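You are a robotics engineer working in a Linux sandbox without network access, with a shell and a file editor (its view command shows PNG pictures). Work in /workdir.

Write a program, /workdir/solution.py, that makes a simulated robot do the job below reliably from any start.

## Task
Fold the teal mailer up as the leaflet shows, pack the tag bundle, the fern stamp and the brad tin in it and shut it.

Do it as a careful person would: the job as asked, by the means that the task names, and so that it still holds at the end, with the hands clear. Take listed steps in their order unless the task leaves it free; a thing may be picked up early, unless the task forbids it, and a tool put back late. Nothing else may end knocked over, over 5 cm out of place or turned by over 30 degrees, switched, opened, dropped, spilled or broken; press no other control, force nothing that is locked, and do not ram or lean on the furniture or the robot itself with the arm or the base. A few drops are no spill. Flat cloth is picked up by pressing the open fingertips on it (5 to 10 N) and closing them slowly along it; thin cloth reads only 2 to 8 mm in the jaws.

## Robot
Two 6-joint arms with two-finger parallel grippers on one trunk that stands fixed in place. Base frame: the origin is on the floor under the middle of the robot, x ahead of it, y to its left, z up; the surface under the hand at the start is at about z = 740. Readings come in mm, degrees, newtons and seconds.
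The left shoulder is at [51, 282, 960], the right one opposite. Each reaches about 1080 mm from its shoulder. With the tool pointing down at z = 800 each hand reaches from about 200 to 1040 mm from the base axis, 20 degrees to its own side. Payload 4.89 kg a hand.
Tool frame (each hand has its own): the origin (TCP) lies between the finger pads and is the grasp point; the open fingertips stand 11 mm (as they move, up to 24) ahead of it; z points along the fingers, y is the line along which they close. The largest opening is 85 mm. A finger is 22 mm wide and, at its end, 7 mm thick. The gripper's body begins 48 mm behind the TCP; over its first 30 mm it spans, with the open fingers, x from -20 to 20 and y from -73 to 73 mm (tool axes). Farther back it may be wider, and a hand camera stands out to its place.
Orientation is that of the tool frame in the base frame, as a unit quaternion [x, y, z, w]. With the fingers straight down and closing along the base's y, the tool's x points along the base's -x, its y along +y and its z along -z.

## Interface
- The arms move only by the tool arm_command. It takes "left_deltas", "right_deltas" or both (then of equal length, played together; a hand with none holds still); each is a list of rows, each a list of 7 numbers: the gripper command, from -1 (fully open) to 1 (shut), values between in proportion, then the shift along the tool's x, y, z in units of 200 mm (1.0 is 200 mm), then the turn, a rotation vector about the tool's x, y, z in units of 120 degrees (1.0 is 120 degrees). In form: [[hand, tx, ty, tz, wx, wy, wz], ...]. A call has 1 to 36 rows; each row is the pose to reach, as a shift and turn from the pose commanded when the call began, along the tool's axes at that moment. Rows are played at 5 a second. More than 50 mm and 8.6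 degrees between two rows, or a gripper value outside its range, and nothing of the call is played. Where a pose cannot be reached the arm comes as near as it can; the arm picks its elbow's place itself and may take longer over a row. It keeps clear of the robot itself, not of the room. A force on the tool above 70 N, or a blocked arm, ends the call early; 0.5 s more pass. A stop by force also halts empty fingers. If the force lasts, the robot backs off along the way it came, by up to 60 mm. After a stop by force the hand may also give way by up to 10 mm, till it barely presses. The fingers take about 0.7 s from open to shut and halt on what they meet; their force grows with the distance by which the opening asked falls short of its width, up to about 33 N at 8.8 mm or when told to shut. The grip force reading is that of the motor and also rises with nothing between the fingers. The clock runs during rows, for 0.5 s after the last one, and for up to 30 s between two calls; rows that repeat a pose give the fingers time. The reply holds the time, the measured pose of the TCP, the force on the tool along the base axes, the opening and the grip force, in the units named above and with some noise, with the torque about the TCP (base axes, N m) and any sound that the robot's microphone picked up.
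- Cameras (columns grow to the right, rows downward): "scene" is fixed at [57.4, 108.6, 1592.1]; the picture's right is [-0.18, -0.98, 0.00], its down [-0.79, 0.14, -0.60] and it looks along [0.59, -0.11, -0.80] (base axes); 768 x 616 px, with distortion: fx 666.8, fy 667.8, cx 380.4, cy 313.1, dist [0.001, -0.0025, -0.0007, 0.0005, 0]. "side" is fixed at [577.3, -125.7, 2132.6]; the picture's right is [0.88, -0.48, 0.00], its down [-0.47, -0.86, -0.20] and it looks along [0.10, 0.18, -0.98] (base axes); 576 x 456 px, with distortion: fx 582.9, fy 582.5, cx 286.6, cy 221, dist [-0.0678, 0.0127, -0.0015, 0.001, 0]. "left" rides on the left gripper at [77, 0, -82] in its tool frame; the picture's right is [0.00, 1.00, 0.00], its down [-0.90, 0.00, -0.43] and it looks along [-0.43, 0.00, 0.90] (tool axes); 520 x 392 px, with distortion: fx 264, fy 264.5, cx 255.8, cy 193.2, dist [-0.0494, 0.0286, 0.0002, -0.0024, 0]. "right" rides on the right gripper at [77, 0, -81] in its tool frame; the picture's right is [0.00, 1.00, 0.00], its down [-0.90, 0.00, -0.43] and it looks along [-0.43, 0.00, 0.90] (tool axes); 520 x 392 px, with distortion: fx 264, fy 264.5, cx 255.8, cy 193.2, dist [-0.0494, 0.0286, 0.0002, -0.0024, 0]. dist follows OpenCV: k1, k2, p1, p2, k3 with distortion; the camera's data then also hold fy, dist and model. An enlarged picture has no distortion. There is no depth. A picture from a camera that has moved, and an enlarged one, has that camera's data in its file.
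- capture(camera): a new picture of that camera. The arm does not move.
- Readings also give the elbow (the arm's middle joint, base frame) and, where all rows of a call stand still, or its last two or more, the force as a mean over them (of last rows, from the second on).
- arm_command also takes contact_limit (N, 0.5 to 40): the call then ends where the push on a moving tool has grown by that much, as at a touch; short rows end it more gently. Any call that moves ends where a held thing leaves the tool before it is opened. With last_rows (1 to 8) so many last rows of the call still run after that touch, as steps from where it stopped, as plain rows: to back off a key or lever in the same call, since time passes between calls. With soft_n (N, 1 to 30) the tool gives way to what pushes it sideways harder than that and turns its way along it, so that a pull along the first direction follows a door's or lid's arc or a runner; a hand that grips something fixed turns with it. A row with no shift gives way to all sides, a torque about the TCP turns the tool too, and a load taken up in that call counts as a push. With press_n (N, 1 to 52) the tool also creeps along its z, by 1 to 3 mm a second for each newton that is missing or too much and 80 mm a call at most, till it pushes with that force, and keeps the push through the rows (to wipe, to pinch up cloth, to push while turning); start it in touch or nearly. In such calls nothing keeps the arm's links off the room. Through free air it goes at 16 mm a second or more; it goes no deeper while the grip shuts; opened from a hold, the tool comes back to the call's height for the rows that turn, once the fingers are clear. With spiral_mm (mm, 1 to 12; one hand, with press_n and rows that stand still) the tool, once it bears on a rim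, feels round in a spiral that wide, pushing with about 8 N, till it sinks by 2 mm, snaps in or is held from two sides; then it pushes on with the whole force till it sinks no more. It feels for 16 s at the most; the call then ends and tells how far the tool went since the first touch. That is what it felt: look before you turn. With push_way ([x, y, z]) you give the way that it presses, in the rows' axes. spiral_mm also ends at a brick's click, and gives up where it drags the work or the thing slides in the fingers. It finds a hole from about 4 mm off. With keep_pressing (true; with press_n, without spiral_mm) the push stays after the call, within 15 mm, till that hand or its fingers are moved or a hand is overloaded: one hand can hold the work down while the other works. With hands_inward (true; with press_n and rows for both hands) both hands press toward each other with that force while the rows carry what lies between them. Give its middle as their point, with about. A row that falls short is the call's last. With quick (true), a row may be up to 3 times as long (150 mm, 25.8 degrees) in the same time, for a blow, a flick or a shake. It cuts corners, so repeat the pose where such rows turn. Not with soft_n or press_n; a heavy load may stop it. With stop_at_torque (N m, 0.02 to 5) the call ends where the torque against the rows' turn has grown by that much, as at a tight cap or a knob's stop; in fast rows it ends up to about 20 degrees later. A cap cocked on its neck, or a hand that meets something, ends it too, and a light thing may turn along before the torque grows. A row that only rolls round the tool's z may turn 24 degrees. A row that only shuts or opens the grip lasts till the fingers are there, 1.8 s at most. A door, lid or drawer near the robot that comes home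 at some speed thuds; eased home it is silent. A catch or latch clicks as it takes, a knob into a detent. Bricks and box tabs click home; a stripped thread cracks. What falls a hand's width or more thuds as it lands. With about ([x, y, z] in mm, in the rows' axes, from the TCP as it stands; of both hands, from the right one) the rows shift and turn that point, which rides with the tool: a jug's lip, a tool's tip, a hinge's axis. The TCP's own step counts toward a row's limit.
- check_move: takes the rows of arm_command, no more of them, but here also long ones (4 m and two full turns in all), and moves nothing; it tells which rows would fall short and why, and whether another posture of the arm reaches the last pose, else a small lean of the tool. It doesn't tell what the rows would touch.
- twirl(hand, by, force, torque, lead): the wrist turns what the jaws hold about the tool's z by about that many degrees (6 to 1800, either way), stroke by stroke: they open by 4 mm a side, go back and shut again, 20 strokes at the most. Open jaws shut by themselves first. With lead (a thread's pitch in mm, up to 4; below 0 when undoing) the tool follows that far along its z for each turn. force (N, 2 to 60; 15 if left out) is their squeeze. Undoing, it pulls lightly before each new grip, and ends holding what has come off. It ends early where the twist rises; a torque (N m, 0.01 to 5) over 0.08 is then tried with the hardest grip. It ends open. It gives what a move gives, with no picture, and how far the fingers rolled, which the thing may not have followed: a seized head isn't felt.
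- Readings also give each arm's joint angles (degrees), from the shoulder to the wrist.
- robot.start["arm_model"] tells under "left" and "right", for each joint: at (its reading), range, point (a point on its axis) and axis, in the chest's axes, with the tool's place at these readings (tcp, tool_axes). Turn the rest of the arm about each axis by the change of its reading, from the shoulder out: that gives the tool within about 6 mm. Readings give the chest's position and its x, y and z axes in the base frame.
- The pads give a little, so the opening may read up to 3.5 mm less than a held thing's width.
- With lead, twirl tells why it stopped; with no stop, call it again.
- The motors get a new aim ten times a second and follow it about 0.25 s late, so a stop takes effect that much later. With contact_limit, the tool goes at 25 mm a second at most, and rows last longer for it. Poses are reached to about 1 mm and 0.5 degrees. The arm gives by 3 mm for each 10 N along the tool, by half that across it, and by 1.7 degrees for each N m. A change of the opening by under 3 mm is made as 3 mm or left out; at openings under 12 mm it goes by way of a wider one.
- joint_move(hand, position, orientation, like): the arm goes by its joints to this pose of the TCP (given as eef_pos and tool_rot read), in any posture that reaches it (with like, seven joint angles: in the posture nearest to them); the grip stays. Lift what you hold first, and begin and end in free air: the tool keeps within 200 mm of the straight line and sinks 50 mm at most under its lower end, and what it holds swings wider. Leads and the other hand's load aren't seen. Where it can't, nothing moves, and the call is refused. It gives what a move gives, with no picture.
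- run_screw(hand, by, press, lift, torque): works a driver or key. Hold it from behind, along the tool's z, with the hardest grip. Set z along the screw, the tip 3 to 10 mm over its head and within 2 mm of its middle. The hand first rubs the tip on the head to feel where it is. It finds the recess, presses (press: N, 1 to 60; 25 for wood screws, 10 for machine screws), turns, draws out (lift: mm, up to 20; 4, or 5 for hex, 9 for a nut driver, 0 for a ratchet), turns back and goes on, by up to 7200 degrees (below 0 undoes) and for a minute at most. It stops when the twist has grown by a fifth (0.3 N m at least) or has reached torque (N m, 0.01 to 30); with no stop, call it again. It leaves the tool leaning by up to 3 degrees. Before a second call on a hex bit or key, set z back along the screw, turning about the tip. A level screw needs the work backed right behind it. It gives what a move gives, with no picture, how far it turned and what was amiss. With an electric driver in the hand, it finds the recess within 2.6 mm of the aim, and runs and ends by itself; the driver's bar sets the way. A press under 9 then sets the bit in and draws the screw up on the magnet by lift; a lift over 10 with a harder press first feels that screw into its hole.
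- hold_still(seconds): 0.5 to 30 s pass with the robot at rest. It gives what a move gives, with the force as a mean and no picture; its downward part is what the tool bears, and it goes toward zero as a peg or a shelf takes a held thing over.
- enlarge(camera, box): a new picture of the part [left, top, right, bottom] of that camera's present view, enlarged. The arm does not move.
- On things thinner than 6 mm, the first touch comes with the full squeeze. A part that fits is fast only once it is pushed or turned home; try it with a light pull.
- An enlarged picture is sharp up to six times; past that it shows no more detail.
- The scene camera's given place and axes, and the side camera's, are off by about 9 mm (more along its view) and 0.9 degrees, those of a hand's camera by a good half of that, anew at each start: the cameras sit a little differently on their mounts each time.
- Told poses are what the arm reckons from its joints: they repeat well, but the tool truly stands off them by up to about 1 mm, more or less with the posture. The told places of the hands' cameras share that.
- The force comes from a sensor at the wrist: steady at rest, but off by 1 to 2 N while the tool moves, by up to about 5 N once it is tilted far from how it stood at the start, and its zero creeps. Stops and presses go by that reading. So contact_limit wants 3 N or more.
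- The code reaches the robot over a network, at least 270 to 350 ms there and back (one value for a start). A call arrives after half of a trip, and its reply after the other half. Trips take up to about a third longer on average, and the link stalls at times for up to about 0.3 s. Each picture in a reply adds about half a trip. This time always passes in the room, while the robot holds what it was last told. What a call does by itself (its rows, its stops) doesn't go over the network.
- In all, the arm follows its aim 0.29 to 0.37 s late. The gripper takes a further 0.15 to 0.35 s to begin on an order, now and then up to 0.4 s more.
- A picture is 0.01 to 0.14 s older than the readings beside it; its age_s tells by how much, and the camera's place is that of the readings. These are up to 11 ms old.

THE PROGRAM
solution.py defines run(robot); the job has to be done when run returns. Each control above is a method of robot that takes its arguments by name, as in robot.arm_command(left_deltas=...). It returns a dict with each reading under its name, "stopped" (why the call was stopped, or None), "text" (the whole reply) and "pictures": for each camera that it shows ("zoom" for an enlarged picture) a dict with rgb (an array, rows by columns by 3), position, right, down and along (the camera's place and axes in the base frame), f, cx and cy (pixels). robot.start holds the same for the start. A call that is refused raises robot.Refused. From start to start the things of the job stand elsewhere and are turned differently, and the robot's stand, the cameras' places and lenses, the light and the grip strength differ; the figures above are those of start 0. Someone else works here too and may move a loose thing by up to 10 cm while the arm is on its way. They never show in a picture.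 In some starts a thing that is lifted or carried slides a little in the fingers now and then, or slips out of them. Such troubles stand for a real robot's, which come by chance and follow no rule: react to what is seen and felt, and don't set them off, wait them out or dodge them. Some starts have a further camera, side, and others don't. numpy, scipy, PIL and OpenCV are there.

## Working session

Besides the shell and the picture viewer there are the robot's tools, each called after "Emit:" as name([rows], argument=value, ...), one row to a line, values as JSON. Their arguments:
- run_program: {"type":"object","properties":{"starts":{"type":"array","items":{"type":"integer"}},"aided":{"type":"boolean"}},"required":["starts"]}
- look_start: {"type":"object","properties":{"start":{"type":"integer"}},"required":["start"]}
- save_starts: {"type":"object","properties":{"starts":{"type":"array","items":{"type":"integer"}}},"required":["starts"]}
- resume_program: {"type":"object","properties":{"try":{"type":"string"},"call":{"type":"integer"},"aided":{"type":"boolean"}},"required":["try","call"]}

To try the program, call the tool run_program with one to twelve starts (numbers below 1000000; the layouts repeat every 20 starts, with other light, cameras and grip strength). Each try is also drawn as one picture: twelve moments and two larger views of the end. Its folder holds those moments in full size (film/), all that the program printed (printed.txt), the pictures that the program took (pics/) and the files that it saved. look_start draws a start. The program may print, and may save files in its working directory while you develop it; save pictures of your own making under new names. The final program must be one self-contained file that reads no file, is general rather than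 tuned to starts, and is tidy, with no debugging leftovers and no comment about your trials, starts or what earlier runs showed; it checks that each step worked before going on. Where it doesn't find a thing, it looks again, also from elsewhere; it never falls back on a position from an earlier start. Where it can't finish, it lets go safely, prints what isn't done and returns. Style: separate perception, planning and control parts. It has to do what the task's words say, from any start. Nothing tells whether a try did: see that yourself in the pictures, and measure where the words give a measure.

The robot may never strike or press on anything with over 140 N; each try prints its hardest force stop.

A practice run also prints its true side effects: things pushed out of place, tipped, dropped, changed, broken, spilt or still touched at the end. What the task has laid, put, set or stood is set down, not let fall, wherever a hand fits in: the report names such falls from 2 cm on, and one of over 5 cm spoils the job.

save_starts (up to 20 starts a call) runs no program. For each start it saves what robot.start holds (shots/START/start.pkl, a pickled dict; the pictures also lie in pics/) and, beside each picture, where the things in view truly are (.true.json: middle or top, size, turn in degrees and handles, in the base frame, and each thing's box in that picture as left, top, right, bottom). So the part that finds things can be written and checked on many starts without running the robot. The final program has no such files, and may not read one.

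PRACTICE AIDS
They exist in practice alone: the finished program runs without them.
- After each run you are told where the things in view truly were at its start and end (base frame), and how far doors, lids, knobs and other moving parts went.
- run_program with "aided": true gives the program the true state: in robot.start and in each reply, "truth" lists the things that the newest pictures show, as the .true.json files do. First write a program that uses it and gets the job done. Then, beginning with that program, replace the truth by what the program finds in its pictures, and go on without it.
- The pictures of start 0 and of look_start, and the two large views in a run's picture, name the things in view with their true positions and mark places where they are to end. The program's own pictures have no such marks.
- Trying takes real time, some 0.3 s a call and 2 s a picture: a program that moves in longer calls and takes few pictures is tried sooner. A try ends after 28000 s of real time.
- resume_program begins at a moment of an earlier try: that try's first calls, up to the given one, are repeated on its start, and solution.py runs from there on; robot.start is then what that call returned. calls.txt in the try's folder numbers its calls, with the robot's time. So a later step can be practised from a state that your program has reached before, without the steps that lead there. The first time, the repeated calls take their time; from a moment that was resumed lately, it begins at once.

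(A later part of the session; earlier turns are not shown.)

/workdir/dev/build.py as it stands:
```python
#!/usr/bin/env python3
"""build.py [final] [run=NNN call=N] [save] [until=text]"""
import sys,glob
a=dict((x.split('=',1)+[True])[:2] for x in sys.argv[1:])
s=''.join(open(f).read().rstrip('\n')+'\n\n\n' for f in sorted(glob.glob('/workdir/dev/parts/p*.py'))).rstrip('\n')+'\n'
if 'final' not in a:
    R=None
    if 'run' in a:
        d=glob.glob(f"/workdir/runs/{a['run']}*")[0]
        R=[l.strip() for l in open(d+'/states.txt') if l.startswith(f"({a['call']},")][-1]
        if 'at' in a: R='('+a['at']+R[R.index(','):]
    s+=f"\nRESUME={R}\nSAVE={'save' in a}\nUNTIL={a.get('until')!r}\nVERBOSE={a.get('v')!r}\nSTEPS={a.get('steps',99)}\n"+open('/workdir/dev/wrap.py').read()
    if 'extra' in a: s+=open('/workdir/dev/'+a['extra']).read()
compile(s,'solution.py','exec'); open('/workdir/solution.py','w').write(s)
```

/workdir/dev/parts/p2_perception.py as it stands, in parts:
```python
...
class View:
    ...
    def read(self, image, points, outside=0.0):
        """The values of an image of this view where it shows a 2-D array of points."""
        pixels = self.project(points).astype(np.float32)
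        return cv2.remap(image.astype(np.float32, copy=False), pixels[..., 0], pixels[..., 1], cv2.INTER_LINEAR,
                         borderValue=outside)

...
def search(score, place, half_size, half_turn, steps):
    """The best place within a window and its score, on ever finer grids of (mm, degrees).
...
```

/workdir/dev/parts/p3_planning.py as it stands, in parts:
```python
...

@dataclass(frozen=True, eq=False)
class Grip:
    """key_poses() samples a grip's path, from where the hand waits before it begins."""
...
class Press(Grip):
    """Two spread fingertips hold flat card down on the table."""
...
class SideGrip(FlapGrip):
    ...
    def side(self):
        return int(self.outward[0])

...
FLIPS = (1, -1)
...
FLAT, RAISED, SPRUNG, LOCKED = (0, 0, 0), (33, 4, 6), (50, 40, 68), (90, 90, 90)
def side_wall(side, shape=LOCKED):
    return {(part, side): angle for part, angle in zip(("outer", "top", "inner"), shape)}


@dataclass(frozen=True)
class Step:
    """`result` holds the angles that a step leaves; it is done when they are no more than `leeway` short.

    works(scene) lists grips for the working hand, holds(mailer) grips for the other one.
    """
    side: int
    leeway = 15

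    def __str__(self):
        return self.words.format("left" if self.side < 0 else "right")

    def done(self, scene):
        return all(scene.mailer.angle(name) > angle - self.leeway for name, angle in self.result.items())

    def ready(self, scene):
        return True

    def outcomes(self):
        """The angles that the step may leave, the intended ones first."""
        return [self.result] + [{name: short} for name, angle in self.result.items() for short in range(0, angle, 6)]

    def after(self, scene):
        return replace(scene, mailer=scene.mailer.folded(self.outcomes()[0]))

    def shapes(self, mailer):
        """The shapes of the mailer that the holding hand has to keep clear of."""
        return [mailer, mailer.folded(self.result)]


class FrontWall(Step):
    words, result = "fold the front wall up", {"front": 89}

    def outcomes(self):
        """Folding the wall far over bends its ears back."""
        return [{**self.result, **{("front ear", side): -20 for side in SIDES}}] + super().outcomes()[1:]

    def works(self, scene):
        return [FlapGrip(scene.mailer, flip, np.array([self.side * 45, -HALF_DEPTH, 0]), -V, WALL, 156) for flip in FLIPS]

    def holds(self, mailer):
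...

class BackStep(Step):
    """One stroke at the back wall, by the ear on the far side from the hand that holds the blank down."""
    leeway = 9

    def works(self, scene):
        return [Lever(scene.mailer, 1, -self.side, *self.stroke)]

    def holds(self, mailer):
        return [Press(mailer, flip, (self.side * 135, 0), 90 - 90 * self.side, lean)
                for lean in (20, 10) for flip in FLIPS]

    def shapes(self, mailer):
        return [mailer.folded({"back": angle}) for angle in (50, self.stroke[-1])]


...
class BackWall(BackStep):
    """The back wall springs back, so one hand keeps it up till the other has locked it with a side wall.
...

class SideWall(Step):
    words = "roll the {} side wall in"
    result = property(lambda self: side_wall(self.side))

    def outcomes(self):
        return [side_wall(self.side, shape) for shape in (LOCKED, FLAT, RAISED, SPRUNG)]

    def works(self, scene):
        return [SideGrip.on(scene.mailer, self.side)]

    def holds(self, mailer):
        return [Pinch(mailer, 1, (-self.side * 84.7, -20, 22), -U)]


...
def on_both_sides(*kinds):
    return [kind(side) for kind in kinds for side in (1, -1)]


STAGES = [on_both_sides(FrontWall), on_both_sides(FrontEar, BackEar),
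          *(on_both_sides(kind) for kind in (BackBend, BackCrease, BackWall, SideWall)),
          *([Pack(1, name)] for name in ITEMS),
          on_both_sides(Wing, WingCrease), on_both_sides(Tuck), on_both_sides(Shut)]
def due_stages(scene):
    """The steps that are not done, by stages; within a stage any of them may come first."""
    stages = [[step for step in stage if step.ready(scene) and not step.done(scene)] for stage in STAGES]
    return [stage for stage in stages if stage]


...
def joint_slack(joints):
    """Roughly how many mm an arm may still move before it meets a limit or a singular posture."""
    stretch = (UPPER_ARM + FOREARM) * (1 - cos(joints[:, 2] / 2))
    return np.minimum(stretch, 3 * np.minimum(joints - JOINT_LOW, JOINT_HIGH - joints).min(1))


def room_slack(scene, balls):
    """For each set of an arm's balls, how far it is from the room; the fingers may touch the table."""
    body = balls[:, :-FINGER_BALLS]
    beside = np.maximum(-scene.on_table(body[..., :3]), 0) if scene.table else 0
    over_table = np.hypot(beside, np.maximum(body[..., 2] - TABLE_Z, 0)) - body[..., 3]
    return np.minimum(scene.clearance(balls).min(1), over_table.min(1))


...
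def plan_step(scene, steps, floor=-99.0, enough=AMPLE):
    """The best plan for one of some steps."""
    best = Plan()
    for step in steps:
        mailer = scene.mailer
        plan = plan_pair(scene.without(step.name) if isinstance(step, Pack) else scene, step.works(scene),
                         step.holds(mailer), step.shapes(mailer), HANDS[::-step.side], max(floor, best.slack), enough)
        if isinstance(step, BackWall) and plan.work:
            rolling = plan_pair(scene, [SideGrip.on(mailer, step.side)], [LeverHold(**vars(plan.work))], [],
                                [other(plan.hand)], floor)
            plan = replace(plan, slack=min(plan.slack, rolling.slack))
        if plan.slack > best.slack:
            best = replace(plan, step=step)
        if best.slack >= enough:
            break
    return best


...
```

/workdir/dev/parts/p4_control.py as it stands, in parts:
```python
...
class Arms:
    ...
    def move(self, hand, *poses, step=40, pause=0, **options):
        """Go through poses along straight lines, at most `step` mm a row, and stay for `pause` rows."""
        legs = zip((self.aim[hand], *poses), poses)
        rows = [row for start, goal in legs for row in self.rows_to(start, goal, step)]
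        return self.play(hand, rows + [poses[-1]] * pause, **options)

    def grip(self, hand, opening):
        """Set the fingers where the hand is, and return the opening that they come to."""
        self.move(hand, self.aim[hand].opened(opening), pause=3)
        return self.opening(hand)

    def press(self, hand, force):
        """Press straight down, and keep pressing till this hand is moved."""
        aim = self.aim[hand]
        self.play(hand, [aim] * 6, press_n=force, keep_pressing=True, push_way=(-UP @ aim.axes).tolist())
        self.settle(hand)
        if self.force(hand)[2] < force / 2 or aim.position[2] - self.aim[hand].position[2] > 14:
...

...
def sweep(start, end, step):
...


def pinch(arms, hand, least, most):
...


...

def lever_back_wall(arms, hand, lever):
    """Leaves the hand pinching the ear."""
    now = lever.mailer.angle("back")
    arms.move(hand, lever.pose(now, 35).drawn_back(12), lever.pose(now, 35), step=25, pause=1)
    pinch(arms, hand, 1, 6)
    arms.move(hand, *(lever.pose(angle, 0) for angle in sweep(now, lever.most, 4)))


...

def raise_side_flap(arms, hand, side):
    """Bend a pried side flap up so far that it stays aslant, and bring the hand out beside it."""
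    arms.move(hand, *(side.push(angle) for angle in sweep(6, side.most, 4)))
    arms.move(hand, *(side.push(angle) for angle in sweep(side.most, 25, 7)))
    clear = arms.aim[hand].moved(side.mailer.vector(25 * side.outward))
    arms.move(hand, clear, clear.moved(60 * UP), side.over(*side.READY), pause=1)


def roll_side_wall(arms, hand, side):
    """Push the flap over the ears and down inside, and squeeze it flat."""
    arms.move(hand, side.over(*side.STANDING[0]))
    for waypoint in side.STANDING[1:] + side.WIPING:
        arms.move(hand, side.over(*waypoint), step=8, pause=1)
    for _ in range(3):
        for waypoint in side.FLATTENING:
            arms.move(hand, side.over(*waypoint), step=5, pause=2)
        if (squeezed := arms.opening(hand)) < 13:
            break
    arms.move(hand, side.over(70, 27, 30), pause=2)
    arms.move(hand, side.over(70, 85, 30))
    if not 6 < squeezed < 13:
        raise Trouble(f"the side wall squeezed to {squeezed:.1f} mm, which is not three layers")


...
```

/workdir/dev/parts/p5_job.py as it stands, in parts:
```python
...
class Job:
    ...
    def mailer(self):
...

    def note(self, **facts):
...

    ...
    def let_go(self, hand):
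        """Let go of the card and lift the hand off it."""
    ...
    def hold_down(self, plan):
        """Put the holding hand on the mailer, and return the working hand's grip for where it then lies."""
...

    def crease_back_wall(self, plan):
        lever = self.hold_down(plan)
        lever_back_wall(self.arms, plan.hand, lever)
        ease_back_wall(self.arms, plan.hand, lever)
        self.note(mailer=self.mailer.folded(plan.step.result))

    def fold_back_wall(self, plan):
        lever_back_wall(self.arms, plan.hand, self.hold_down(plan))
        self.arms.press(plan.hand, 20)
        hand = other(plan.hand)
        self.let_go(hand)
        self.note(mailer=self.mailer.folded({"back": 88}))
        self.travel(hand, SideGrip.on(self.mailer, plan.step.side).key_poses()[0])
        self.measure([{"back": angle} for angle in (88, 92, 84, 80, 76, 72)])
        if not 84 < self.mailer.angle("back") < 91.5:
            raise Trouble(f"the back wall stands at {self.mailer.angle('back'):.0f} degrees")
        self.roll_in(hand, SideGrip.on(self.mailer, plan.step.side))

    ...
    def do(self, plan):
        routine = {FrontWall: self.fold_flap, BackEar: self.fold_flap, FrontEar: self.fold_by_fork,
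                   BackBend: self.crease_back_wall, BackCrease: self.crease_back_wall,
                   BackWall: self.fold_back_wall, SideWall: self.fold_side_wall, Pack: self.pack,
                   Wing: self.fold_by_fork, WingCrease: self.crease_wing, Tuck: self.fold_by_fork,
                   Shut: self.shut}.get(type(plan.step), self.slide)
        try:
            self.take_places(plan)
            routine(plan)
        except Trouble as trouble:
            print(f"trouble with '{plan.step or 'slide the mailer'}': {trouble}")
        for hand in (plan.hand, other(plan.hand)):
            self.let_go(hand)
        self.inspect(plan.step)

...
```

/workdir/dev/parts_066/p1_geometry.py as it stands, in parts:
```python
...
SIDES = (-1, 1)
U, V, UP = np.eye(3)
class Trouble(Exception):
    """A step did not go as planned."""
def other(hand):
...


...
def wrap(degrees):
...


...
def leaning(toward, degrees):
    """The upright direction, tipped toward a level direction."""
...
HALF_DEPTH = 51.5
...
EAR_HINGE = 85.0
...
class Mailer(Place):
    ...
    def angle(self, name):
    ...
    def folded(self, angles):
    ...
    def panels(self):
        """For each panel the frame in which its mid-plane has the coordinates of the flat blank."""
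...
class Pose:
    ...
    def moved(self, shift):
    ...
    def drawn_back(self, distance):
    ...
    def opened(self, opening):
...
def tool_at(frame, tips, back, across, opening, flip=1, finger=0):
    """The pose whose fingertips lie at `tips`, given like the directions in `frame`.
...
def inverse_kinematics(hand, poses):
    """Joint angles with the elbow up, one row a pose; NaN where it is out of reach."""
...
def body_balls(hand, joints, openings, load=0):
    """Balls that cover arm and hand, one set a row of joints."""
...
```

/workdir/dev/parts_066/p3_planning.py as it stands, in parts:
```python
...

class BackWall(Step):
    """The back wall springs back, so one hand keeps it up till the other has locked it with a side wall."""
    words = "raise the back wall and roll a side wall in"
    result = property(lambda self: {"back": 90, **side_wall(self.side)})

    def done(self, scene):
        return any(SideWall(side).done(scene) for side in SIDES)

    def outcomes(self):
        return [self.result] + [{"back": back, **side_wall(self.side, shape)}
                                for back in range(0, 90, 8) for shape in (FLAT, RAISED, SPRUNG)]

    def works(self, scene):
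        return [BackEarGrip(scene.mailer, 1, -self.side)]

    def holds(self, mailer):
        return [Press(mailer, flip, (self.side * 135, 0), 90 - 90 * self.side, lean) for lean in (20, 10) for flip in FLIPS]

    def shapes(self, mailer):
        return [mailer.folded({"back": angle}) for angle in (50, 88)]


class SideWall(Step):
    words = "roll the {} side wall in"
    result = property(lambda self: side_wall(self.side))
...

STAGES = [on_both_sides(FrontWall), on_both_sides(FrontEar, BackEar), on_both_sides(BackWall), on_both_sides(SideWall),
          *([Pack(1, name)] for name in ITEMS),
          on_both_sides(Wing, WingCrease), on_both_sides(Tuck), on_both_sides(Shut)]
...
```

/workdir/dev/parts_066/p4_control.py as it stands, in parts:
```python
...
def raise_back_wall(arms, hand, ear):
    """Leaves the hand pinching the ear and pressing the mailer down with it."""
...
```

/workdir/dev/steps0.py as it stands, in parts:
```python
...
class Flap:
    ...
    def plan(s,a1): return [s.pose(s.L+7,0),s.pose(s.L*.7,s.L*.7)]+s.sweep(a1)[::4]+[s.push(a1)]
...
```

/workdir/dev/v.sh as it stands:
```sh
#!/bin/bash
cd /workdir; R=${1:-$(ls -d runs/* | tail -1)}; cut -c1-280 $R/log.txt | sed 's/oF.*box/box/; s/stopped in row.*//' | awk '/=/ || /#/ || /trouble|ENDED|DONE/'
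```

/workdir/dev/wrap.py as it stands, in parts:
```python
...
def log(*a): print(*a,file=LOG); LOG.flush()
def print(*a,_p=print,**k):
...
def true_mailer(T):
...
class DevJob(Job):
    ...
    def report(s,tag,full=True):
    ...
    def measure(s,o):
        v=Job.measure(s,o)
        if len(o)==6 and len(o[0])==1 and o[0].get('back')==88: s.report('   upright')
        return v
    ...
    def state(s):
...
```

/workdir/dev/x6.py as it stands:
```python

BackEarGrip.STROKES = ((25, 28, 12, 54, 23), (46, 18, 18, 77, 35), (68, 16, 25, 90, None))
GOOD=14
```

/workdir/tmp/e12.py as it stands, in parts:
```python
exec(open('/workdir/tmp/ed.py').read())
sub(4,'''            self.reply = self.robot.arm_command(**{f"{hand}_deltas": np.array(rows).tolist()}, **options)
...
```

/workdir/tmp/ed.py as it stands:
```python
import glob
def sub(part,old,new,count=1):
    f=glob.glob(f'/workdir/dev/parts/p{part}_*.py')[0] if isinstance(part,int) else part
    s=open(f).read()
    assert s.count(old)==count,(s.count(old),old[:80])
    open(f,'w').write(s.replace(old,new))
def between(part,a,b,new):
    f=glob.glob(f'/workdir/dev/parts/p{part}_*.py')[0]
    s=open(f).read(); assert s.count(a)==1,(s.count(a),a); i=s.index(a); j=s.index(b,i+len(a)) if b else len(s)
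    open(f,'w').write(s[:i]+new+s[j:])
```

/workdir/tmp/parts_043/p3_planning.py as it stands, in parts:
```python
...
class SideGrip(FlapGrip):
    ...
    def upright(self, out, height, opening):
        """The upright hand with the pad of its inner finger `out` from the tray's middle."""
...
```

```bash
cd /workdir; python3 - <<'EOF'
exec(open('/workdir/tmp/ed.py').read())
between(3,'@dataclass(frozen=True, eq=False)\nclass Lever(Grip)','@dataclass(frozen=True, eq=False)\nclass Fork','''@dataclass(frozen=True)
class Stroke:
    """Takes the back wall from `least` degrees or more to `most`.

    The hand leans from the wall's normal, with its fingertips `along` the wall and `out` from it.
    """
    least: float
    most: float
    lean: float
    along: float
    out: float


@dataclass(frozen=True, eq=False)
class Lever(Grip):
    """The fingers hold a creased back ear and lever the back wall up with it, stroke by stroke.

    In the last stroke they hold it so low that they come to rest on the base just as the wall stands upright.
    """
    side: int
    STROKES = (Stroke(0, 54, 25, 28, 12), Stroke(13, 78, 48, 20, 18), Stroke(26, 87, 68, 5, 25))

    def next_stroke(self):
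        return [stroke for stroke in self.STROKES if stroke.least <= max(0, self.mailer.angle("back"))][-1]

    def pose(self, stroke, angle, opening):
        wall = self.mailer.folded({"back": angle}).panels["back"]
        tips = (self.side * EAR_HINGE, HALF_DEPTH + stroke.along, stroke.out)
        return tool_at(wall, tips, leaning(V, stroke.lean), -U, 0).opened(opening)

    def watching(self):
        """Above the ears, with the lid in sight."""
        return tool_at(self.mailer, (self.side * EAR_HINGE, 10, 125), leaning(-V, 25), -U, 35)

    def key_poses(self):
        poses = [self.watching()]
        for stroke in self.STROKES:
            around = self.pose(stroke, stroke.least, 35)
            poses += [around.drawn_back(70), around, self.pose(stroke, stroke.most, 0)]
        return poses


class LeverHold(Lever):
    """The end of the last stroke, where the hand stays till a side wall locks the back wall."""

    def key_poses(self):
        return super().key_poses()[-1:]


''')
between(3,'class BackStep(Step):','class SideWall(Step):','''class BackWall(Step):
    """The back wall springs back, so one hand keeps it up till the other has locked it with a side wall."""
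    words = "raise the back wall and roll a side wall in"
    result = property(lambda self: {"back": 90, **side_wall(self.side)})

    def done(self, scene):
        return any(SideWall(side).done(scene) for side in SIDES)

    def outcomes(self):
        return [self.result] + [{"back": back, **side_wall(self.side, shape)}
                                for back in range(0, 90, 8) for shape in (FLAT, RAISED, SPRUNG)]

    def works(self, scene):
        return [Lever(scene.mailer, 1, -self.side)]

    def holds(self, mailer):
        return [Press(mailer, flip, (self.side * 135, 0), 90 - 90 * self.side, lean)
                for lean in (20, 10) for flip in FLIPS]

    def shapes(self, mailer):
        return [mailer.folded({"back": angle}) for angle in (50, 88)]


''')
sub(3,'on_both_sides(FrontEar, BackEar),\n          *(on_both_sides(kind) for kind in (BackBend, BackCrease, BackWall, SideWall)),\n','on_both_sides(FrontEar, BackEar), on_both_sides(BackWall), on_both_sides(SideWall),\n')
sub(3,'[LeverHold(**vars(plan.work))]','[LeverHold(mailer, 1, -step.side)]')
between(4,'def lever_back_wall','def raise_side_flap','''def lever_back_wall(arms, hand, lever, stroke):
    """Leaves the hand pinching the ear."""
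    now = lever.mailer.angle("back")
    around = lever.pose(stroke, now, 35)
    arms.move(hand, around.drawn_back(70), around.drawn_back(12), around, step=25, pause=1)
    pinch(arms, hand, 1, 6)
    arms.move(hand, *(lever.pose(stroke, angle, 0) for angle in sweep(now, stroke.most, 4)))


def ease_back_wall(arms, hand, lever, stroke):
    """Follow the wall most of the way as it springs back, and leave it."""
    arms.move(hand, *(lever.pose(stroke, angle, 0) for angle in sweep(stroke.most, stroke.most / 2, 6)))
    arms.grip(hand, 35)
    arms.move(hand, arms.aim[hand].drawn_back(70), lever.watching(), step=25, pause=1)


''')
between(5,'    def crease_back_wall','        hand = other(plan.hand)\n        self.let_go(hand)','''    def raise_back_wall(self, hand, lever):
        """Leaves the hand holding the wall up and pressing the mailer down."""
        for _ in range(5):
            self.measure([{"back": angle} for angle in range(0, 57, 3)])
            lever = replace(lever, mailer=self.mailer)
            stroke = lever.next_stroke()
            lever_back_wall(self.arms, hand, lever, stroke)
            if stroke is lever.STROKES[-1]:
                return self.arms.press(hand, 20)
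            ease_back_wall(self.arms, hand, lever, stroke)
            self.note(mailer=self.mailer.folded({"back": 0.4 * stroke.most}))
        raise Trouble("the back wall takes no crease")

    def fold_back_wall(self, plan):
        self.raise_back_wall(plan.hand, self.hold_down(plan))
''')
sub(5,'''                   BackBend: self.crease_back_wall, BackCrease: self.crease_back_wall,
''','')
sub('/workdir/dev/wrap.py',"if len(o)==6 and len(o[0])==1 and o[0].get('back')==88: s.report('   upright')","if list(o[0])==['back']: M=true_mailer(s.p.T); s.report(f'   back {s.mailer.angle(\"back\"):.1f}/{M.angle(\"back\") if M else 0}',False)")
EOF
cat > tmp/t52.py <<'EOF'
exec(open('/workdir/tmp/t20.py').read())
for d in sorted(glob.glob('/workdir/runs/06[06]*')):
    m=re.search(r'^raise the back.*?(slack \S+)\] #(\d+)',open(d+'/log.txt').read(),re.M)
    sc=state(d.split('/')[-1],int(m.group(2)))[0]; print(d[-2:],m.group(1),round(plan_step(sc,due_stages(sc)[0]).slack),end=' | ')
EOF
OMP_NUM_THREADS=1 python3 tmp/t52.py; echo 'GOOD=14' > dev/x6.py; python3 dev/build.py save run=066_start64 call=208 v='back wall' until='^roll' extra=x6.py steps=1
```

```text
40 slack 28 -16 | 41 slack 28 -18 | 42 slack 28 28 | 43 slack 20 20 | 44 slack 26 -19 | 45 slack 16 16 | 46 slack 28 -1 | 47 slack 28 28 | 48 slack 28 28 | 49 slack 28 1 | 50 slack 22 22 | 51 slack 23 23 | 52 slack 28 28 | 53 slack 28 28 | 54 slack 26 11 | 55 slack 23 28 | 56 slack 28 -19 | 57 slack 26 13 | 58 slack 28 -3 | 59 slack 28 -13 | 62 slack 28 15 | 64 slack 18 -13 | 68 slack 28 28 | 70 slack 22 22 | 
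```

Emit:
resume_program(try="066_start64", call=208, aided=true)

```text
start 64: the program ran to its end; ended at 636 s after 17 calls; force stops 0; side effects: none; picture: runs/072_start64/film.png
truly, at the start (base frame, mm): teal mailer middle [337.0, -216.0, 741.0], turned -63.0 degrees; tag bundle middle [404.0, -516.0, 748.0], turned -95.0 degrees; teal mailer inside top [340.0, -215.0, 743.0], turned -63.0 degrees; fern stamp middle [359.0, -612.0, 748.0], turned -32.0 degrees; brad tin middle [308.0, -544.0, 748.0], turned -75.0 degrees; teal mailer left lid wing middle [441.0, -50.0, 741.0], turned to 0.0 degrees (shut 90.0, open 0.0); teal mailer lid middle [487.0, -141.0, 741.0], turned to -0.0 degrees (shut 90.0, open 0.0); teal mailer tuck flap middle [558.0, -105.0, 741.0], turned to -0.0 degrees (shut 90.0, open 0.0); teal mailer back wall middle [413.0, -178.0, 741.0], turned to -0.0 degrees (shut 90.0, open 0.0); teal mailer right inner wall middle [424.0, -391.0, 741.0], turned to -0.0 degrees (shut 90.0, open 0.0); teal mailer left back ear middle [363.0, -83.0, 741.0], turned to 0.0 degrees (shut 90.0, open 0.0); teal mailer right front ear middle [310.0, -350.0, 741.0], turned to -0.0 degrees (shut 90.0, open 0.0); teal mailer right wall top middle [408.0, -358.0, 741.0], turned to -0.0 degrees (shut 90.0, open 0.0); teal mailer right lid wing middle [532.0, -232.0, 741.0], turned to 0.0 degrees (shut 90.0, open 0.0); teal mailer right outer wall middle [391.0, -326.0, 741.0], turned to -0.0 degrees (shut 90.0, open 0.0); teal mailer right back ear middle [459.0, -275.0, 741.0], turned to 0.0 degrees (shut 90.0, open 0.0)
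truly, at the end (base frame, mm): teal mailer middle [405.0, -224.0, 742.0], turned -73.0 degrees; tag bundle middle [404.0, -516.0, 748.0], turned -95.0 degrees; teal mailer inside top [409.0, -222.0, 743.0], turned -73.0 degrees; fern stamp middle [359.0, -612.0, 748.0], turned -32.0 degrees; brad tin middle [308.0, -544.0, 748.0], turned -75.0 degrees; teal mailer left back ear middle [461.0, -118.0, 764.0], turned to 88.9 degrees (shut 90.0, open 0.0); teal mailer left front ear middle [352.0, -149.0, 774.0], turned to 85.9 degrees (shut 90.0, open 0.0); teal mailer right back ear middle [510.0, -281.0, 764.0], turned to 89.2 degrees (shut 90.0, open 0.0); teal mailer right front ear middle [402.0, -315.0, 774.0], turned to 86.8 degrees (shut 90.0, open 0.0); teal mailer left outer wall middle [370.0, -107.0, 742.0], turned to 0.0 degrees (shut 90.0, open 0.0); teal mailer left wall top middle [360.0, -71.0, 742.0], turned to -0.0 degrees (shut 90.0, open 0.0); teal mailer right outer wall middle [440.0, -341.0, 742.0], turned to -0.0 degrees (shut 90.0, open 0.0); teal mailer right wall top middle [451.0, -376.0, 742.0], turned to 0.0 degrees (shut 90.0, open 0.0); teal mailer left inner wall middle [349.0, -37.0, 742.0], turned to -0.0 degrees (shut 90.0, open 0.0); teal mailer right inner wall middle [461.0, -410.0, 742.0], turned to -0.0 degrees (shut 90.0, open 0.0); teal mailer front wall middle [355.0, -238.0, 775.0], turned to 89.2 degrees (shut 90.0, open 0.0)
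truly, parts that move: teal mailer left lid wing turns from 90 (shut) to 0 (open) degrees: 0 at the start, 0 to 0.1 on the way, 0.1 at the end; teal mailer lid turns from 90 (shut) to 0 (open) degrees: -0 at the start, -0 to -0 on the way, -0 at the end; teal mailer tuck flap turns from 90 (shut) to 0 (open) degrees: -0 at the start, -0 to -0 on the way, -0 at the end; teal mailer back wall turns from 90 (shut) to 0 (open) degrees: -0 at the start, -0 to 0.1 on the way, 0.1 at the end; teal mailer right inner wall turns from 90 (shut) to 0 (open) degrees: -0 at the start, -0 to -0 on the way, -0 at the end; teal mailer left back ear turns from 90 (shut) to 0 (open) degrees: 0 at the start, 0 to 90.3 on the way, 88.9 at the end; teal mailer right front ear turns from 90 (shut) to 0 (open) degrees: -0 at the start, -0 to 86.9 on the way, 86.8 at the end; teal mailer right wall top turns from 90 (shut) to 0 (open) degrees: -0 at the start, -0 to -0 on the way, 0 at the end
ENDED Lost('until')
```

```bash
cd /workdir; dev/v.sh
```

```text
slide to [-169.9  -65.1   16.8] [left slack 30] #208 real=5
   aim moved=0.2 ov=0.95 #214 t=610 err [0.5 0.6] -0.1 
  inspect ov=0.94 #225 t=634 err [0.5 0.7] -0.2 F=90/89 feL=87/86 beL=88/89 feR=87/87 beR=89/89
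ENDED Lost('until')
```

```bash
cd /workdir; python3 - <<'EOF'
exec(open('/workdir/tmp/ed.py').read())
sub(3,'poses += [around.drawn_back(70), around,','poses += [around.moved(60 * UP), around,')
sub(3,'Stroke(13, 78, 48, 20, 18), Stroke(26, 87','Stroke(14, 78, 48, 20, 18), Stroke(28, 87')
sub(4,'arms.move(hand, around.drawn_back(70), around.drawn_back(12), around, step=25, pause=1)','arms.move(hand, around.moved(60 * UP), around.moved(12 * UP), around, step=25, pause=1)')
sub(4,'arms.aim[hand].drawn_back(70), lever.watching()','arms.aim[hand].moved(60 * UP), lever.watching()')
EOF
OMP_NUM_THREADS=1 python3 tmp/t52.py; cat > tmp/t55.py <<'EOF'
exec(open('/workdir/tmp/t20.py').read())
for run in ('060_start40','060_start44','066_start64','066_start56','066_start58'):
    m=re.search(r'^raise the back.*?(slack \S+)\] #(\d+)',open(f'/workdir/runs/{run}/log.txt').read(),re.M)
    sc=state(run,int(m.group(2)))[0]; P=Lever(sc.mailer,1,-1).key_poses(); J=inverse_kinematics('left',P); b=body_balls('left',np.nan_to_num(J),[p.opening for p in P])
    print(run,joint_slack(J).round(),room_slack(sc,b).round())
EOF
OMP_NUM_THREADS=1 python3 tmp/t55.py
```

```text
40 slack 28 28 | 41 slack 28 28 | 42 slack 28 28 | 43 slack 20 20 | 44 slack 26 26 | 45 slack 16 16 | 46 slack 28 28 | 47 slack 28 28 | 48 slack 28 28 | 49 slack 28 28 | 50 slack 22 22 | 51 slack 23 23 | 52 slack 28 28 | 53 slack 28 28 | 54 slack 26 26 | 55 slack 23 28 | 56 slack 28 28 | 57 slack 26 26 | 58 slack 28 28 | 59 slack 28 28 | 62 slack 28 28 | 64 slack 18 18 | 68 slack 28 28 | 70 slack 22 22 | 060_start40 [ 53. 121. 114.  44. 133. 126.  42. 135. 128.  45.] [97. 67. 67. 74. 41. 41. 65. 39. 39. 72.]
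060_start44 [145. 174. 184. 145. 151. 161. 140. 147. 156. 146.] [97. 63. 63. 74. 37. 37. 65. 36. 36. 72.]
066_start64 [143. 167. 176. 144. 143. 152. 139. 139. 148. 146.] [97. 70. 70. 74. 44. 44. 65. 43. 43. 72.]
066_start56 [106. 200. 200. 107. 190. 190. 101. 183. 183. 108.] [97. 57. 57. 74. 33. 33. 65. 30. 30. 72.]
066_start58 [ 72. 130. 123.  63. 141. 134.  61. 143. 136.  63.] [97. 80. 80. 74. 54. 54. 65. 53. 53. 72.]
```

```bash
cd /workdir; python3 dev/build.py save run=066_start64 call=208 v='back wall' until='^roll' extra=x6.py steps=1
```

```text
(no output)
```

Emit:
resume_program(try="066_start64", call=208, aided=true)

```text
start 64: the program ran to its end; ended at 817 s after 110 calls; force stops 0; side effects: none; picture: runs/073_start64/film.png
truly, at the start (base frame, mm): teal mailer middle [337.0, -216.0, 741.0], turned -63.0 degrees; tag bundle middle [404.0, -516.0, 748.0], turned -95.0 degrees; teal mailer inside top [340.0, -215.0, 743.0], turned -63.0 degrees; fern stamp middle [359.0, -612.0, 748.0], turned -32.0 degrees; brad tin middle [308.0, -544.0, 748.0], turned -75.0 degrees; teal mailer left lid wing middle [441.0, -50.0, 741.0], turned to 0.0 degrees (shut 90.0, open 0.0); teal mailer lid middle [487.0, -141.0, 741.0], turned to -0.0 degrees (shut 90.0, open 0.0); teal mailer tuck flap middle [558.0, -105.0, 741.0], turned to -0.0 degrees (shut 90.0, open 0.0); teal mailer back wall middle [413.0, -178.0, 741.0], turned to -0.0 degrees (shut 90.0, open 0.0); teal mailer right inner wall middle [424.0, -391.0, 741.0], turned to -0.0 degrees (shut 90.0, open 0.0); teal mailer left back ear middle [363.0, -83.0, 741.0], turned to 0.0 degrees (shut 90.0, open 0.0); teal mailer right front ear middle [310.0, -350.0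, 741.0], turned to -0.0 degrees (shut 90.0, open 0.0); teal mailer right wall top middle [408.0, -358.0, 741.0], turned to -0.0 degrees (shut 90.0, open 0.0); teal mailer right lid wing middle [532.0, -232.0, 741.0], turned to 0.0 degrees (shut 90.0, open 0.0); teal mailer right outer wall middle [391.0, -326.0, 741.0], turned to -0.0 degrees (shut 90.0, open 0.0); teal mailer right back ear middle [459.0, -275.0, 741.0], turned to 0.0 degrees (shut 90.0, open 0.0)
truly, at the end (base frame, mm): teal mailer middle [424.0, -165.0, 741.0], turned -86.0 degrees; tag bundle middle [404.0, -516.0, 748.0], turned -95.0 degrees; teal mailer inside top [428.0, -165.0, 743.0], turned -86.0 degrees; fern stamp middle [359.0, -612.0, 748.0], turned -32.0 degrees; brad tin middle [308.0, -544.0, 748.0], turned -75.0 degrees; teal mailer tuck flap middle [478.0, -161.0, 938.0], turned to -0.0 degrees (shut 90.0, open 0.0); teal mailer right lid wing middle [484.0, -263.0, 858.0], turned to -1.2 degrees (shut 90.0, open 0.0); teal mailer left lid wing middle [469.0, -60.0, 858.0], turned to 0.1 degrees (shut 90.0, open 0.0); teal mailer lid middle [477.0, -161.0, 858.0], turned to -0.6 degrees (shut 90.0, open 0.0); teal mailer right wall top middle [430.0, -250.0, 808.0], turned to 94.7 degrees (shut 90.0, open 0.0); teal mailer right outer wall middle [431.0, -253.0, 775.0], turned to 89.6 degrees (shut 90.0, open 0.0); teal mailer right front ear middle [401.0, -252.0, 774.0], turned to 89.4 degrees (shut 90.0, open 0.0); teal mailer right inner wall middle [430.0, -246.0, 775.0], turned to 84.7 degrees (shut 90.0, open 0.0); teal mailer right back ear middle [459.0, -248.0, 774.0], turned to 89.5 degrees (shut 90.0, open 0.0); teal mailer left front ear middle [388.0, -81.0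, 774.0], turned to 85.8 degrees (shut 90.0, open 0.0); teal mailer left back ear middle [447.0, -78.0, 774.0], turned to 88.6 degrees (shut 90.0, open 0.0)
truly, parts that move: teal mailer left lid wing turns from 90 (shut) to 0 (open) degrees: 0 at the start, 0 to 0.1 on the way, 0.1 at the end; teal mailer lid turns from 90 (shut) to 0 (open) degrees: -0 at the start, -0.7 to -0 on the way, -0.6 at the end; teal mailer tuck flap turns from 90 (shut) to 0 (open) degrees: -0 at the start, -0 to -0 on the way, -0 at the end; teal mailer back wall turns from 90 (shut) to 0 (open) degrees: -0 at the start, -0 to 90.1 on the way, 89.8 at the end; teal mailer right inner wall turns from 90 (shut) to 0 (open) degrees: -0 at the start, -0 to 110.4 on the way, 84.7 at the end; teal mailer left back ear turns from 90 (shut) to 0 (open) degrees: 0 at the start, 0 to 90.4 on the way, 88.6 at the end; teal mailer right front ear turns from 90 (shut) to 0 (open) degrees: -0 at the start, -0 to 90.1 on the way, 89.4 at the end; teal mailer right wall top turns from 90 (shut) to 0 (open) degrees: -0 at the start, -0 to 99.2 on the way, 94.7 at the end
ENDED Lost('until')
```

```bash
cd /workdir; dev/v.sh
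```

```text
raise the back wall and roll a side wall in [left slack 18] #208 real=0
      .209 l [-94.5  24.5 155.2] o34.7 F[0.2 0.2 0.5] M[-0.6  0.8 -0.2] box[-0.4 -0.5]0.1 F=89.4 feL=86.0 beL=88.7 feR=86.9 beR=89.2
   aim moved=0.7 ov=0.95 #215 t=615 err [0.7 0.2] -0.0 
      .217 r [134.4   0.5   5.5] o65.1 F[-4.8 -3.8 27.3] M[ 0.1 -1.9 -0.5] box[-0.7 -0.2]0.0 tR=1.2
   aim moved=0.5 ov=0.94 #221 t=622 err [0.5 0.4] 0.0 
   back 0.0/-0.0 #225 t=622 err [0.5 0.4] 0.0 
      .228 l [-85.5  59.4  32.2] o2.8 F[ 1.2  3.7 -1.6] M[-1.3  0.6 -1. ] box[-0.6 -2. ]0.3 B=45.1
      .229 l [-85.7  70.1  25.2] o3.2 F[ 1.9 -1.7 -0.3] M[-0.2 -1.4  0.5] box[-0.4 -2.4]0.9 B=17.9 oR=1.0
      .230 l [-86.1  70.6  26.8] o34.7 F[ 0.4 -0.3  0.4] M[0.2 0.6 0. ] box[-0.4 -2.4]0.9 oR=-0.1
   back 17.4/17.0 #235 t=644 err [0.6 0.5] -0.0 
      .237 l [-84.9  65.4  24.4] o2.8 F[-0.8 -2.4  0.1] M[ 1.5 -2.7  1.1] box[-0.4 -0.5]0.0 B=16.9 beL=89.8
      .238 l [-85.   39.4  25.9] o2.8 F[0.8 3.1 1.2] M[ 0.2  1.7 -0.2] box[-0.4 -0.9]0.0 B=74.3
      .239 l [-85.3  55.8  28.2] o3.2 F[-0.2 -1.2  0.5] M[ 0.5 -0.7  0.5] box[-0.2 -1.9]0.4 B=34.9
      .240 l [-85.8  56.9  29.4] o34.7 F[-0.2 -0.6  0.5] M[ 0.9 -0.5  0.3] box[-0.2 -1.7]0.4 B=31.3 beL=88.7
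   back 31.6/31.3 #245 t=664 err [-0.1  0.8] 0.0 
      .248 l [-84.8  27.8   9. ] o3.2 F[4.2 1.9 2.6] M[-1.4  0.7 -1.5] box[ 0.1 -0.4]-0.4 B=86.2 beL=89.7
      .249 l [-84.6  27.4   6.6] o2.8 F[ 0.4 -2.9 19.1] M[ 0.8  0.6 -0.5] box[ 0.1 -0.4]-0.4 B=89.9
   #250 STOP 
      .252 r [190.6  -4.3 102. ] o84.9 F[-1.  -0.8 -0.2] M[ 0.9 -1.1  0. ] box[0.2 0. ]-0.5 wR=-1.4
   back 89.2/90.0 #256 t=688 err [-0.8  0.3] 0.5 
      .260 r [186.7  -5.2   7.3] o85.6 F[ 9.2 -1.7  0.2] M[ 1.7 -1.  -0.5] box[ 0.2 -0.1]-0.5 tR=2.3 iR=2.2
      .261 r [186.2  -4.9  13. ] o85.1 F[ 5.9 -0.4  0.3] M[ 0.9 -1.3 -0.2] box[-0.  -0.1]-0.5 tR=4.5 iR=4.4
      .262 r [184.6  -5.2  21.3] o85.1 F[ 5.5 -0.9  0.3] M[ 1.5 -1.4 -0.1] box[-0.  -0.1]-0.5 oR=1.8 tR=6.6 iR=6.5
      .263 r [181.9  -4.9  30.2] o85.6 F[ 5.4 -1.5  0.7] M[ 1.  -1.3 -0.8] box[-0.  -0.1]-0.5 tR=10.4 iR=10.3
      .264 r [176.1  -5.3  40.4] o85.1 F[ 3.8 -0.   1. ] M[ 1.2 -1.5  0.1] box[-0.  -0.1]-0.5 oR=0.2 tR=16.6 iR=16.6
      .265 r [169.7  -4.8  49.3] o85.1 F[ 3.4 -1.9  1.3] M[ 0.7 -1.2 -0.8] box[-0.  -0.1]-0.5 tR=18.8 iR=23.3
      .266 r [194.9  -5.2  49.5] o84.9 F[-0.4 -0.8 -0.4] M[ 0.8 -0.2 -0.1] box[-0.2 -0. ]-0.5 tR=3.7 iR=6.1
      .268 r [ 61.4  -5.7 126.6] o29.9 F[-1.6 -2.1  0.4] M[ 2.8 -2.4 -1. ] box[-0.   0.1]-0.5 tR=13.3 iR=16.0
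      .269 r [188.2  -5.2  66.4] o29.9 F[-2.8 -1.4 -0.9] M[ 1.7 -2.7 -0.4] box[-0.   0.1]-0.5 oR=34.3 tR=5.2 iR=7.6
      .270 r [257.1 -10.   98. ] o49.9 F[-3.8 -2.5 -0.7] M[ 2.6 -3.6 -1.4] box[-0.   0.1]-0.5 tR=4.0 iR=6.3
   aim moved=0.9 ov=0.96 #274 t=720 err [0.2 0.2] 0.2 F=90/89 B=89/90 feL=87/86 beL=88/90 feR=87/87 beR=89/89 oR=33/34 tR=4/4 iR=6/6
      .275 r [239.7 -10.1  54.6] o49.9 F[-2.6 -2.3 -0.6] M[ 2.8 -2.5 -1.1] box[-0.  -0.2]-0.2 oR=30.0
      .276 r [209.2  -9.7  71. ] o49.9 F[-2.7 -2.9 -0.8] M[ 3.3 -2.3 -1.7] box[-0.  -0.2]-0.2 oR=42.1
      .277 r [190.  -10.   86.6] o49.9 F[-2.8 -1.9 -0.9] M[ 2.2 -2.6 -0.9] box[-0.  -0.2]-0.2 oR=51.4 tR=5.6 iR=7.6
      .278 r [169.4 -10.1  96.2] o49.9 F[-2.2 -2.3 -0.5] M[ 2.9 -2.5 -1.3] box[-0.  -0.2]-0.2 oR=60.1 tR=6.7 iR=8.8
      .279 r [139.3 -10.1  84.1] o49.9 F[-1.9 -2.5 -0.5] M[ 2.8 -1.9 -1.4] box[-0.  -0.2]-0.2 oR=73.0
      .280 r [118.7 -10.6  69.3] o49.9 F[-1.9 -2.3 -0.8] M[ 3.  -1.9 -1.6] box[-0.  -0.2]-0.2 feR=89.1 oR=86.2
      .281 r [109.  -10.   70.6] o50.4 F[-0.1 -1.8  0.7] M[ 3.  -1.5 -1.6] box[-0.  -0.2]-0.2 feR=90.0 oR=90.4 tR=12.0 iR=11.3
      .282 r [100.5 -10.2  72.3] o51.5 F[ 1.5 -0.3  2.3] M[ 2.6  0.3 -1.4] box[-0.  -0.2]-0.2 tR=20.7 iR=18.4
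      .283 r [ 92.2 -10.   73.9] o52.4 F[ 2.1 -2.1  0.7] M[ 2.3 -0.5 -0.2] box[-0.  -0.2]-0.2 tR=32.5
      .284 r [ 79.8 -10.   72.2] o52.9 F[ 1.2 -0.1  2.1] M[1.4 0.  0.1] box[-0.  -0.2]-0.2 tR=54.4
      .285 r [ 70.2 -10.1  55.9] o53.1 F[ 0.6 -1.   2.1] M[0.8 0.8 0.3] box[-0.  -0.2]-0.2 tR=86.9
      .286 r [ 69.7 -10.4  45.6] o47.1 F[ 0.3 -0.9  2.1] M[0.9 1.6 0.2] box[-0.  -0.2]-0.2 tR=99.1 iR=24.2
      .287 r [ 74.2 -10.4  31.2] o38.0 F[-1.6 -0.1  1.4] M[0.8 0.8 0. ] box[-0.  -0.2]-0.2 iR=45.3
      .288 r [ 76.4 -10.3  14.9] o33.1 F[-1.  -0.4  1. ] M[ 0.9  0.6 -0.2] box[-0.  -0.2]-0.2 iR=59.6
      .289 r [ 89.1 -10.5  27.4] o36.1 F[-12.1   0.6  -3. ] M[ 1.9  3.4 -0.1] box[3.3 1. ]0.9 oR=89.2 tR=96.6 iR=65.4
      .290 r [ 84.  -10.4  28.1] o22.1 F[-4.3  0.2 -0.2] M[1.7 1.8 0.4] box[4.7 0.9]0.9 tR=94.1 iR=68.8
      .291 r [ 84.1 -10.5  28.3] o20.7 F[ 1.1 -1.5  0.9] M[1.8 2.6 1.5] box[4.5 0.9]0.9 beL=88.8 tR=90.4 iR=74.0
      .292 r [ 74.6 -10.1  31. ] o38.4 F[ 1.3 -0.3 -0.1] M[1.7 0.5 0.5] box[3.9 1. ]0.9 tR=85.7 iR=57.4
   #293 STOP 
      .293 r [ 76.6 -11.1  18.6] o33.1 F[ 1.2 -0.4  1.2] M[0.7 1.6 0.4] box[3.5 1. ]0.9 tR=93.7 iR=60.7
      .294 r [ 77.  -10.4  13.8] o32.9 F[-0.  -0.2  1. ] M[ 0.3 -0.2  0.3] box[3.5 1. ]0.9 oR=90.3 iR=61.9
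      .295 r [90.5 -9.6 26.5] o34.0 F[-8.7 -0.4 -2.4] M[1.1 0.2 0.8] box[3.7 1.4]0.9 oR=89.0 tR=86.1 iR=79.9
      .296 r [ 84.2 -10.   27.2] o19.6 F[-2.2  0.1 -0.2] M[2.1 1.  0.6] box[3.7 1.4]0.9 tR=83.6 iR=83.6
      .297 r [ 85.1 -10.   27.3] o16.8 F[ 3.6 -1.9  1.6] M[1.9 1.3 1.6] box[3.5 1.4]0.9 tR=75.5 iR=95.1
      .298 r [ 74.2 -10.2  30.4] o38.9 F[ 0.5 -0.8  0. ] M[1.2 0.4 0.4] box[2.9 1.4]0.9 tR=74.1 iR=70.0
      .299 r [76.5 -9.7 14.1] o33.1 F[ 0.7 -0.8  1.4] M[1.6 1.4 0.6] box[2.9 1.4]0.9 oR=90.0 tR=82.3 iR=74.5
      .300 r [91.7 -9.3 26.6] o33.6 F[-4.6 -0.  -1.4] M[0.7 0.5 0.4] box[2.9 1.4]0.9 oR=89.1 tR=81.1 iR=87.2
      .301 r [85.  -9.7 27. ] o16.8 F[ 1.5 -0.2  0.1] M[0.9 0.6 0.1] box[3.5 1.6]0.9 tR=75.2 iR=96.2
      .302 r [ 86.6 -10.6  27. ] o9.7 F[ 8.4 -1.4  1.1] M[ 0.5 -2.2  1.4] box[1.9 1.3]0.9 oR=90.3 tR=69.6 iR=110.4
      .303 r [85.2 -9.8 27.4] o30.4 F[-0.3 -0.6  0.3] M[ 0.7  0.1 -0.2] box[1.9 1.5]0.9 tR=78.1 iR=101.1
   #306 heard: click
      .306 r [ 82.9 -10.1  70.7] o0.0 F[-0.4 -1.2  3.8] M[0.4 0.1 0.1] box[1.9 1.7]0.9 tR=81.5 iR=97.8
      .307 r [ 82.7 -10.1  69. ] o0.0 F[-0.6 -2.7 11.9] M[1.  0.1 0.2] box[1.9 1.7]0.9 tR=94.7 iR=84.7
  inspect ov=0.90 #318 t=815 err [0.7 0.5] 0.3 F=90/89 B=89/90 feL=87/86 beL=88/89 feR=87/89 beR=89/90 oR=90/90 tR=90/95 iR=90/85
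ENDED Lost('until')
```

```bash
cd /workdir; python3 - <<'EOF'
exec(open('/workdir/tmp/ed.py').read())
sub(4,'''    for _ in range(3):
        for waypoint in side.FLATTENING''','''    for _ in range(7):
        for waypoint in side.FLATTENING''')
EOF
python3 dev/build.py save run=066_start58 call=210 v='wall' until='^pack'
```

```text
(no output)
```

Emit:
resume_program(try="066_start58", call=210, aided=true)

```text
start 58: the program ran to its end; ended at 1309 s after 298 calls; force stops 0; side effects: none; picture: runs/074_start58/film.png
truly, at the start (base frame, mm): teal mailer middle [414.0, 156.0, 741.0], turned -40.0 degrees; tag bundle middle [813.0, -110.0, 748.0], turned -41.0 degrees; teal mailer inside top [416.0, 159.0, 743.0], turned -40.0 degrees; fern stamp middle [630.0, -90.0, 748.0], turned 35.0 degrees; brad tin middle [676.0, -146.0, 748.0], turned -135.0 degrees; teal mailer tuck flap middle [574.0, 345.0, 741.0], turned to -0.0 degrees (shut 90.0, open 0.0); teal mailer right lid wing middle [600.0, 219.0, 741.0], turned to 0.0 degrees (shut 90.0, open 0.0); teal mailer lid middle [523.0, 285.0, 741.0], turned to -0.0 degrees (shut 90.0, open 0.0); teal mailer right inner wall middle [562.0, 30.0, 741.0], turned to -0.0 degrees (shut 90.0, open 0.0); teal mailer back wall middle [469.0, 221.0, 741.0], turned to -0.0 degrees (shut 90.0, open 0.0); teal mailer right back ear middle [550.0, 150.0, 741.0], turned to 0.0 degrees (shut 90.0, open 0.0); teal mailer left lid wing middle [445.0, 350.0, 741.0], turned to 0.0 degrees (shut 90.0, open 0.0); teal mailer right wall top middle [535.0, 53.0, 741.0], turned to -0.0 degrees (shut 90.0, open 0.0); teal mailer left back ear middle [386.0, 289.0, 741.0], turned to 0.0 degrees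 (shut 90.0, open 0.0); teal mailer right front ear middle [442.0, 23.0, 741.0], turned to -0.0 degrees (shut 90.0, open 0.0); teal mailer right outer wall middle [507.0, 77.0, 741.0], turned to -0.0 degrees (shut 90.0, open 0.0)
truly, at the end (base frame, mm): teal mailer middle [529.0, 179.0, 741.0], turned -86.0 degrees; tag bundle middle [813.0, -110.0, 748.0], turned -41.0 degrees; teal mailer inside top [533.0, 179.0, 743.0], turned -86.0 degrees; fern stamp middle [630.0, -90.0, 748.0], turned 35.0 degrees; brad tin middle [676.0, -146.0, 748.0], turned -135.0 degrees; teal mailer right lid wing middle [670.0, 86.0, 822.0], turned to -1.0 degrees (shut 90.0, open 0.0); teal mailer tuck flap middle [721.0, 191.0, 878.0], turned to 0.3 degrees (shut 90.0, open 0.0); teal mailer right front ear middle [500.0, 97.0, 776.0], turned to 102.4 degrees (shut 90.0, open 0.0); teal mailer left lid wing middle [657.0, 289.0, 822.0], turned to 0.0 degrees (shut 90.0, open 0.0); teal mailer lid middle [664.0, 187.0, 823.0], turned to 0.1 degrees (shut 90.0, open 0.0); teal mailer right back ear middle [593.0, 97.0, 780.0], turned to 89.1 degrees (shut 90.0, open 0.0); teal mailer left front ear middle [491.0, 263.0, 776.0], turned to 86.9 degrees (shut 90.0, open 0.0); teal mailer front wall middle [473.0, 175.0, 774.0], turned to 83.1 degrees (shut 90.0, open 0.0); teal mailer left back ear middle [582.0, 268.0, 780.0], turned to 88.9 degrees (shut 90.0, open 0.0); teal mailer right inner wall middle [536.0, 62.0, 749.0], turned to 45.5 degrees (shut 90.0, open 0.0); teal mailer right wall top middle [538.0, 27.0, 750.0], turned to 135.6 degrees (shut 90.0, open 0.0)
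truly, parts that move: teal mailer tuck flap turns from 90 (shut) to 0 (open) degrees: -0 at the start, -0 to 0.3 on the way, 0.3 at the end; teal mailer right lid wing turns from 90 (shut) to 0 (open) degrees: 0 at the start, -1.3 to 0.1 on the way, -1 at the end; teal mailer lid turns from 90 (shut) to 0 (open) degrees: -0 at the start, -0.3 to 0.4 on the way, 0.1 at the end; teal mailer right inner wall turns from 90 (shut) to 0 (open) degrees: -0 at the start, -0 to 110.3 on the way, 45.5 at the end; teal mailer back wall turns from 90 (shut) to 0 (open) degrees: -0 at the start, -0.1 to 89.7 on the way, 44 at the end; teal mailer right back ear turns from 90 (shut) to 0 (open) degrees: 0 at the start, 0 to 169.7 on the way, 89.1 at the end; teal mailer left lid wing turns from 90 (shut) to 0 (open) degrees: 0 at the start, 0 to 0.1 on the way, 0 at the end; teal mailer right wall top turns from 90 (shut) to 0 (open) degrees: -0 at the start, -0 to 138.2 on the way, 135.6 at the end
trouble with 'raise the back wall and roll a side wall in': the side wall's tab did not click home
trouble with 'raise the back wall and roll a side wall in': the right hand closed to 64.7 mm, which is not the card
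trouble with 'raise the back wall and roll a side wall in': the back wall stands at 82 degrees
trouble with 'raise the back wall and roll a side wall in': the back wall stands at 83 degrees
trouble with 'raise the back wall and roll a side wall in': the back wall stands at 83 degrees
ENDED Lost("'raise the back wall and roll a side wall in' keeps failing")
```

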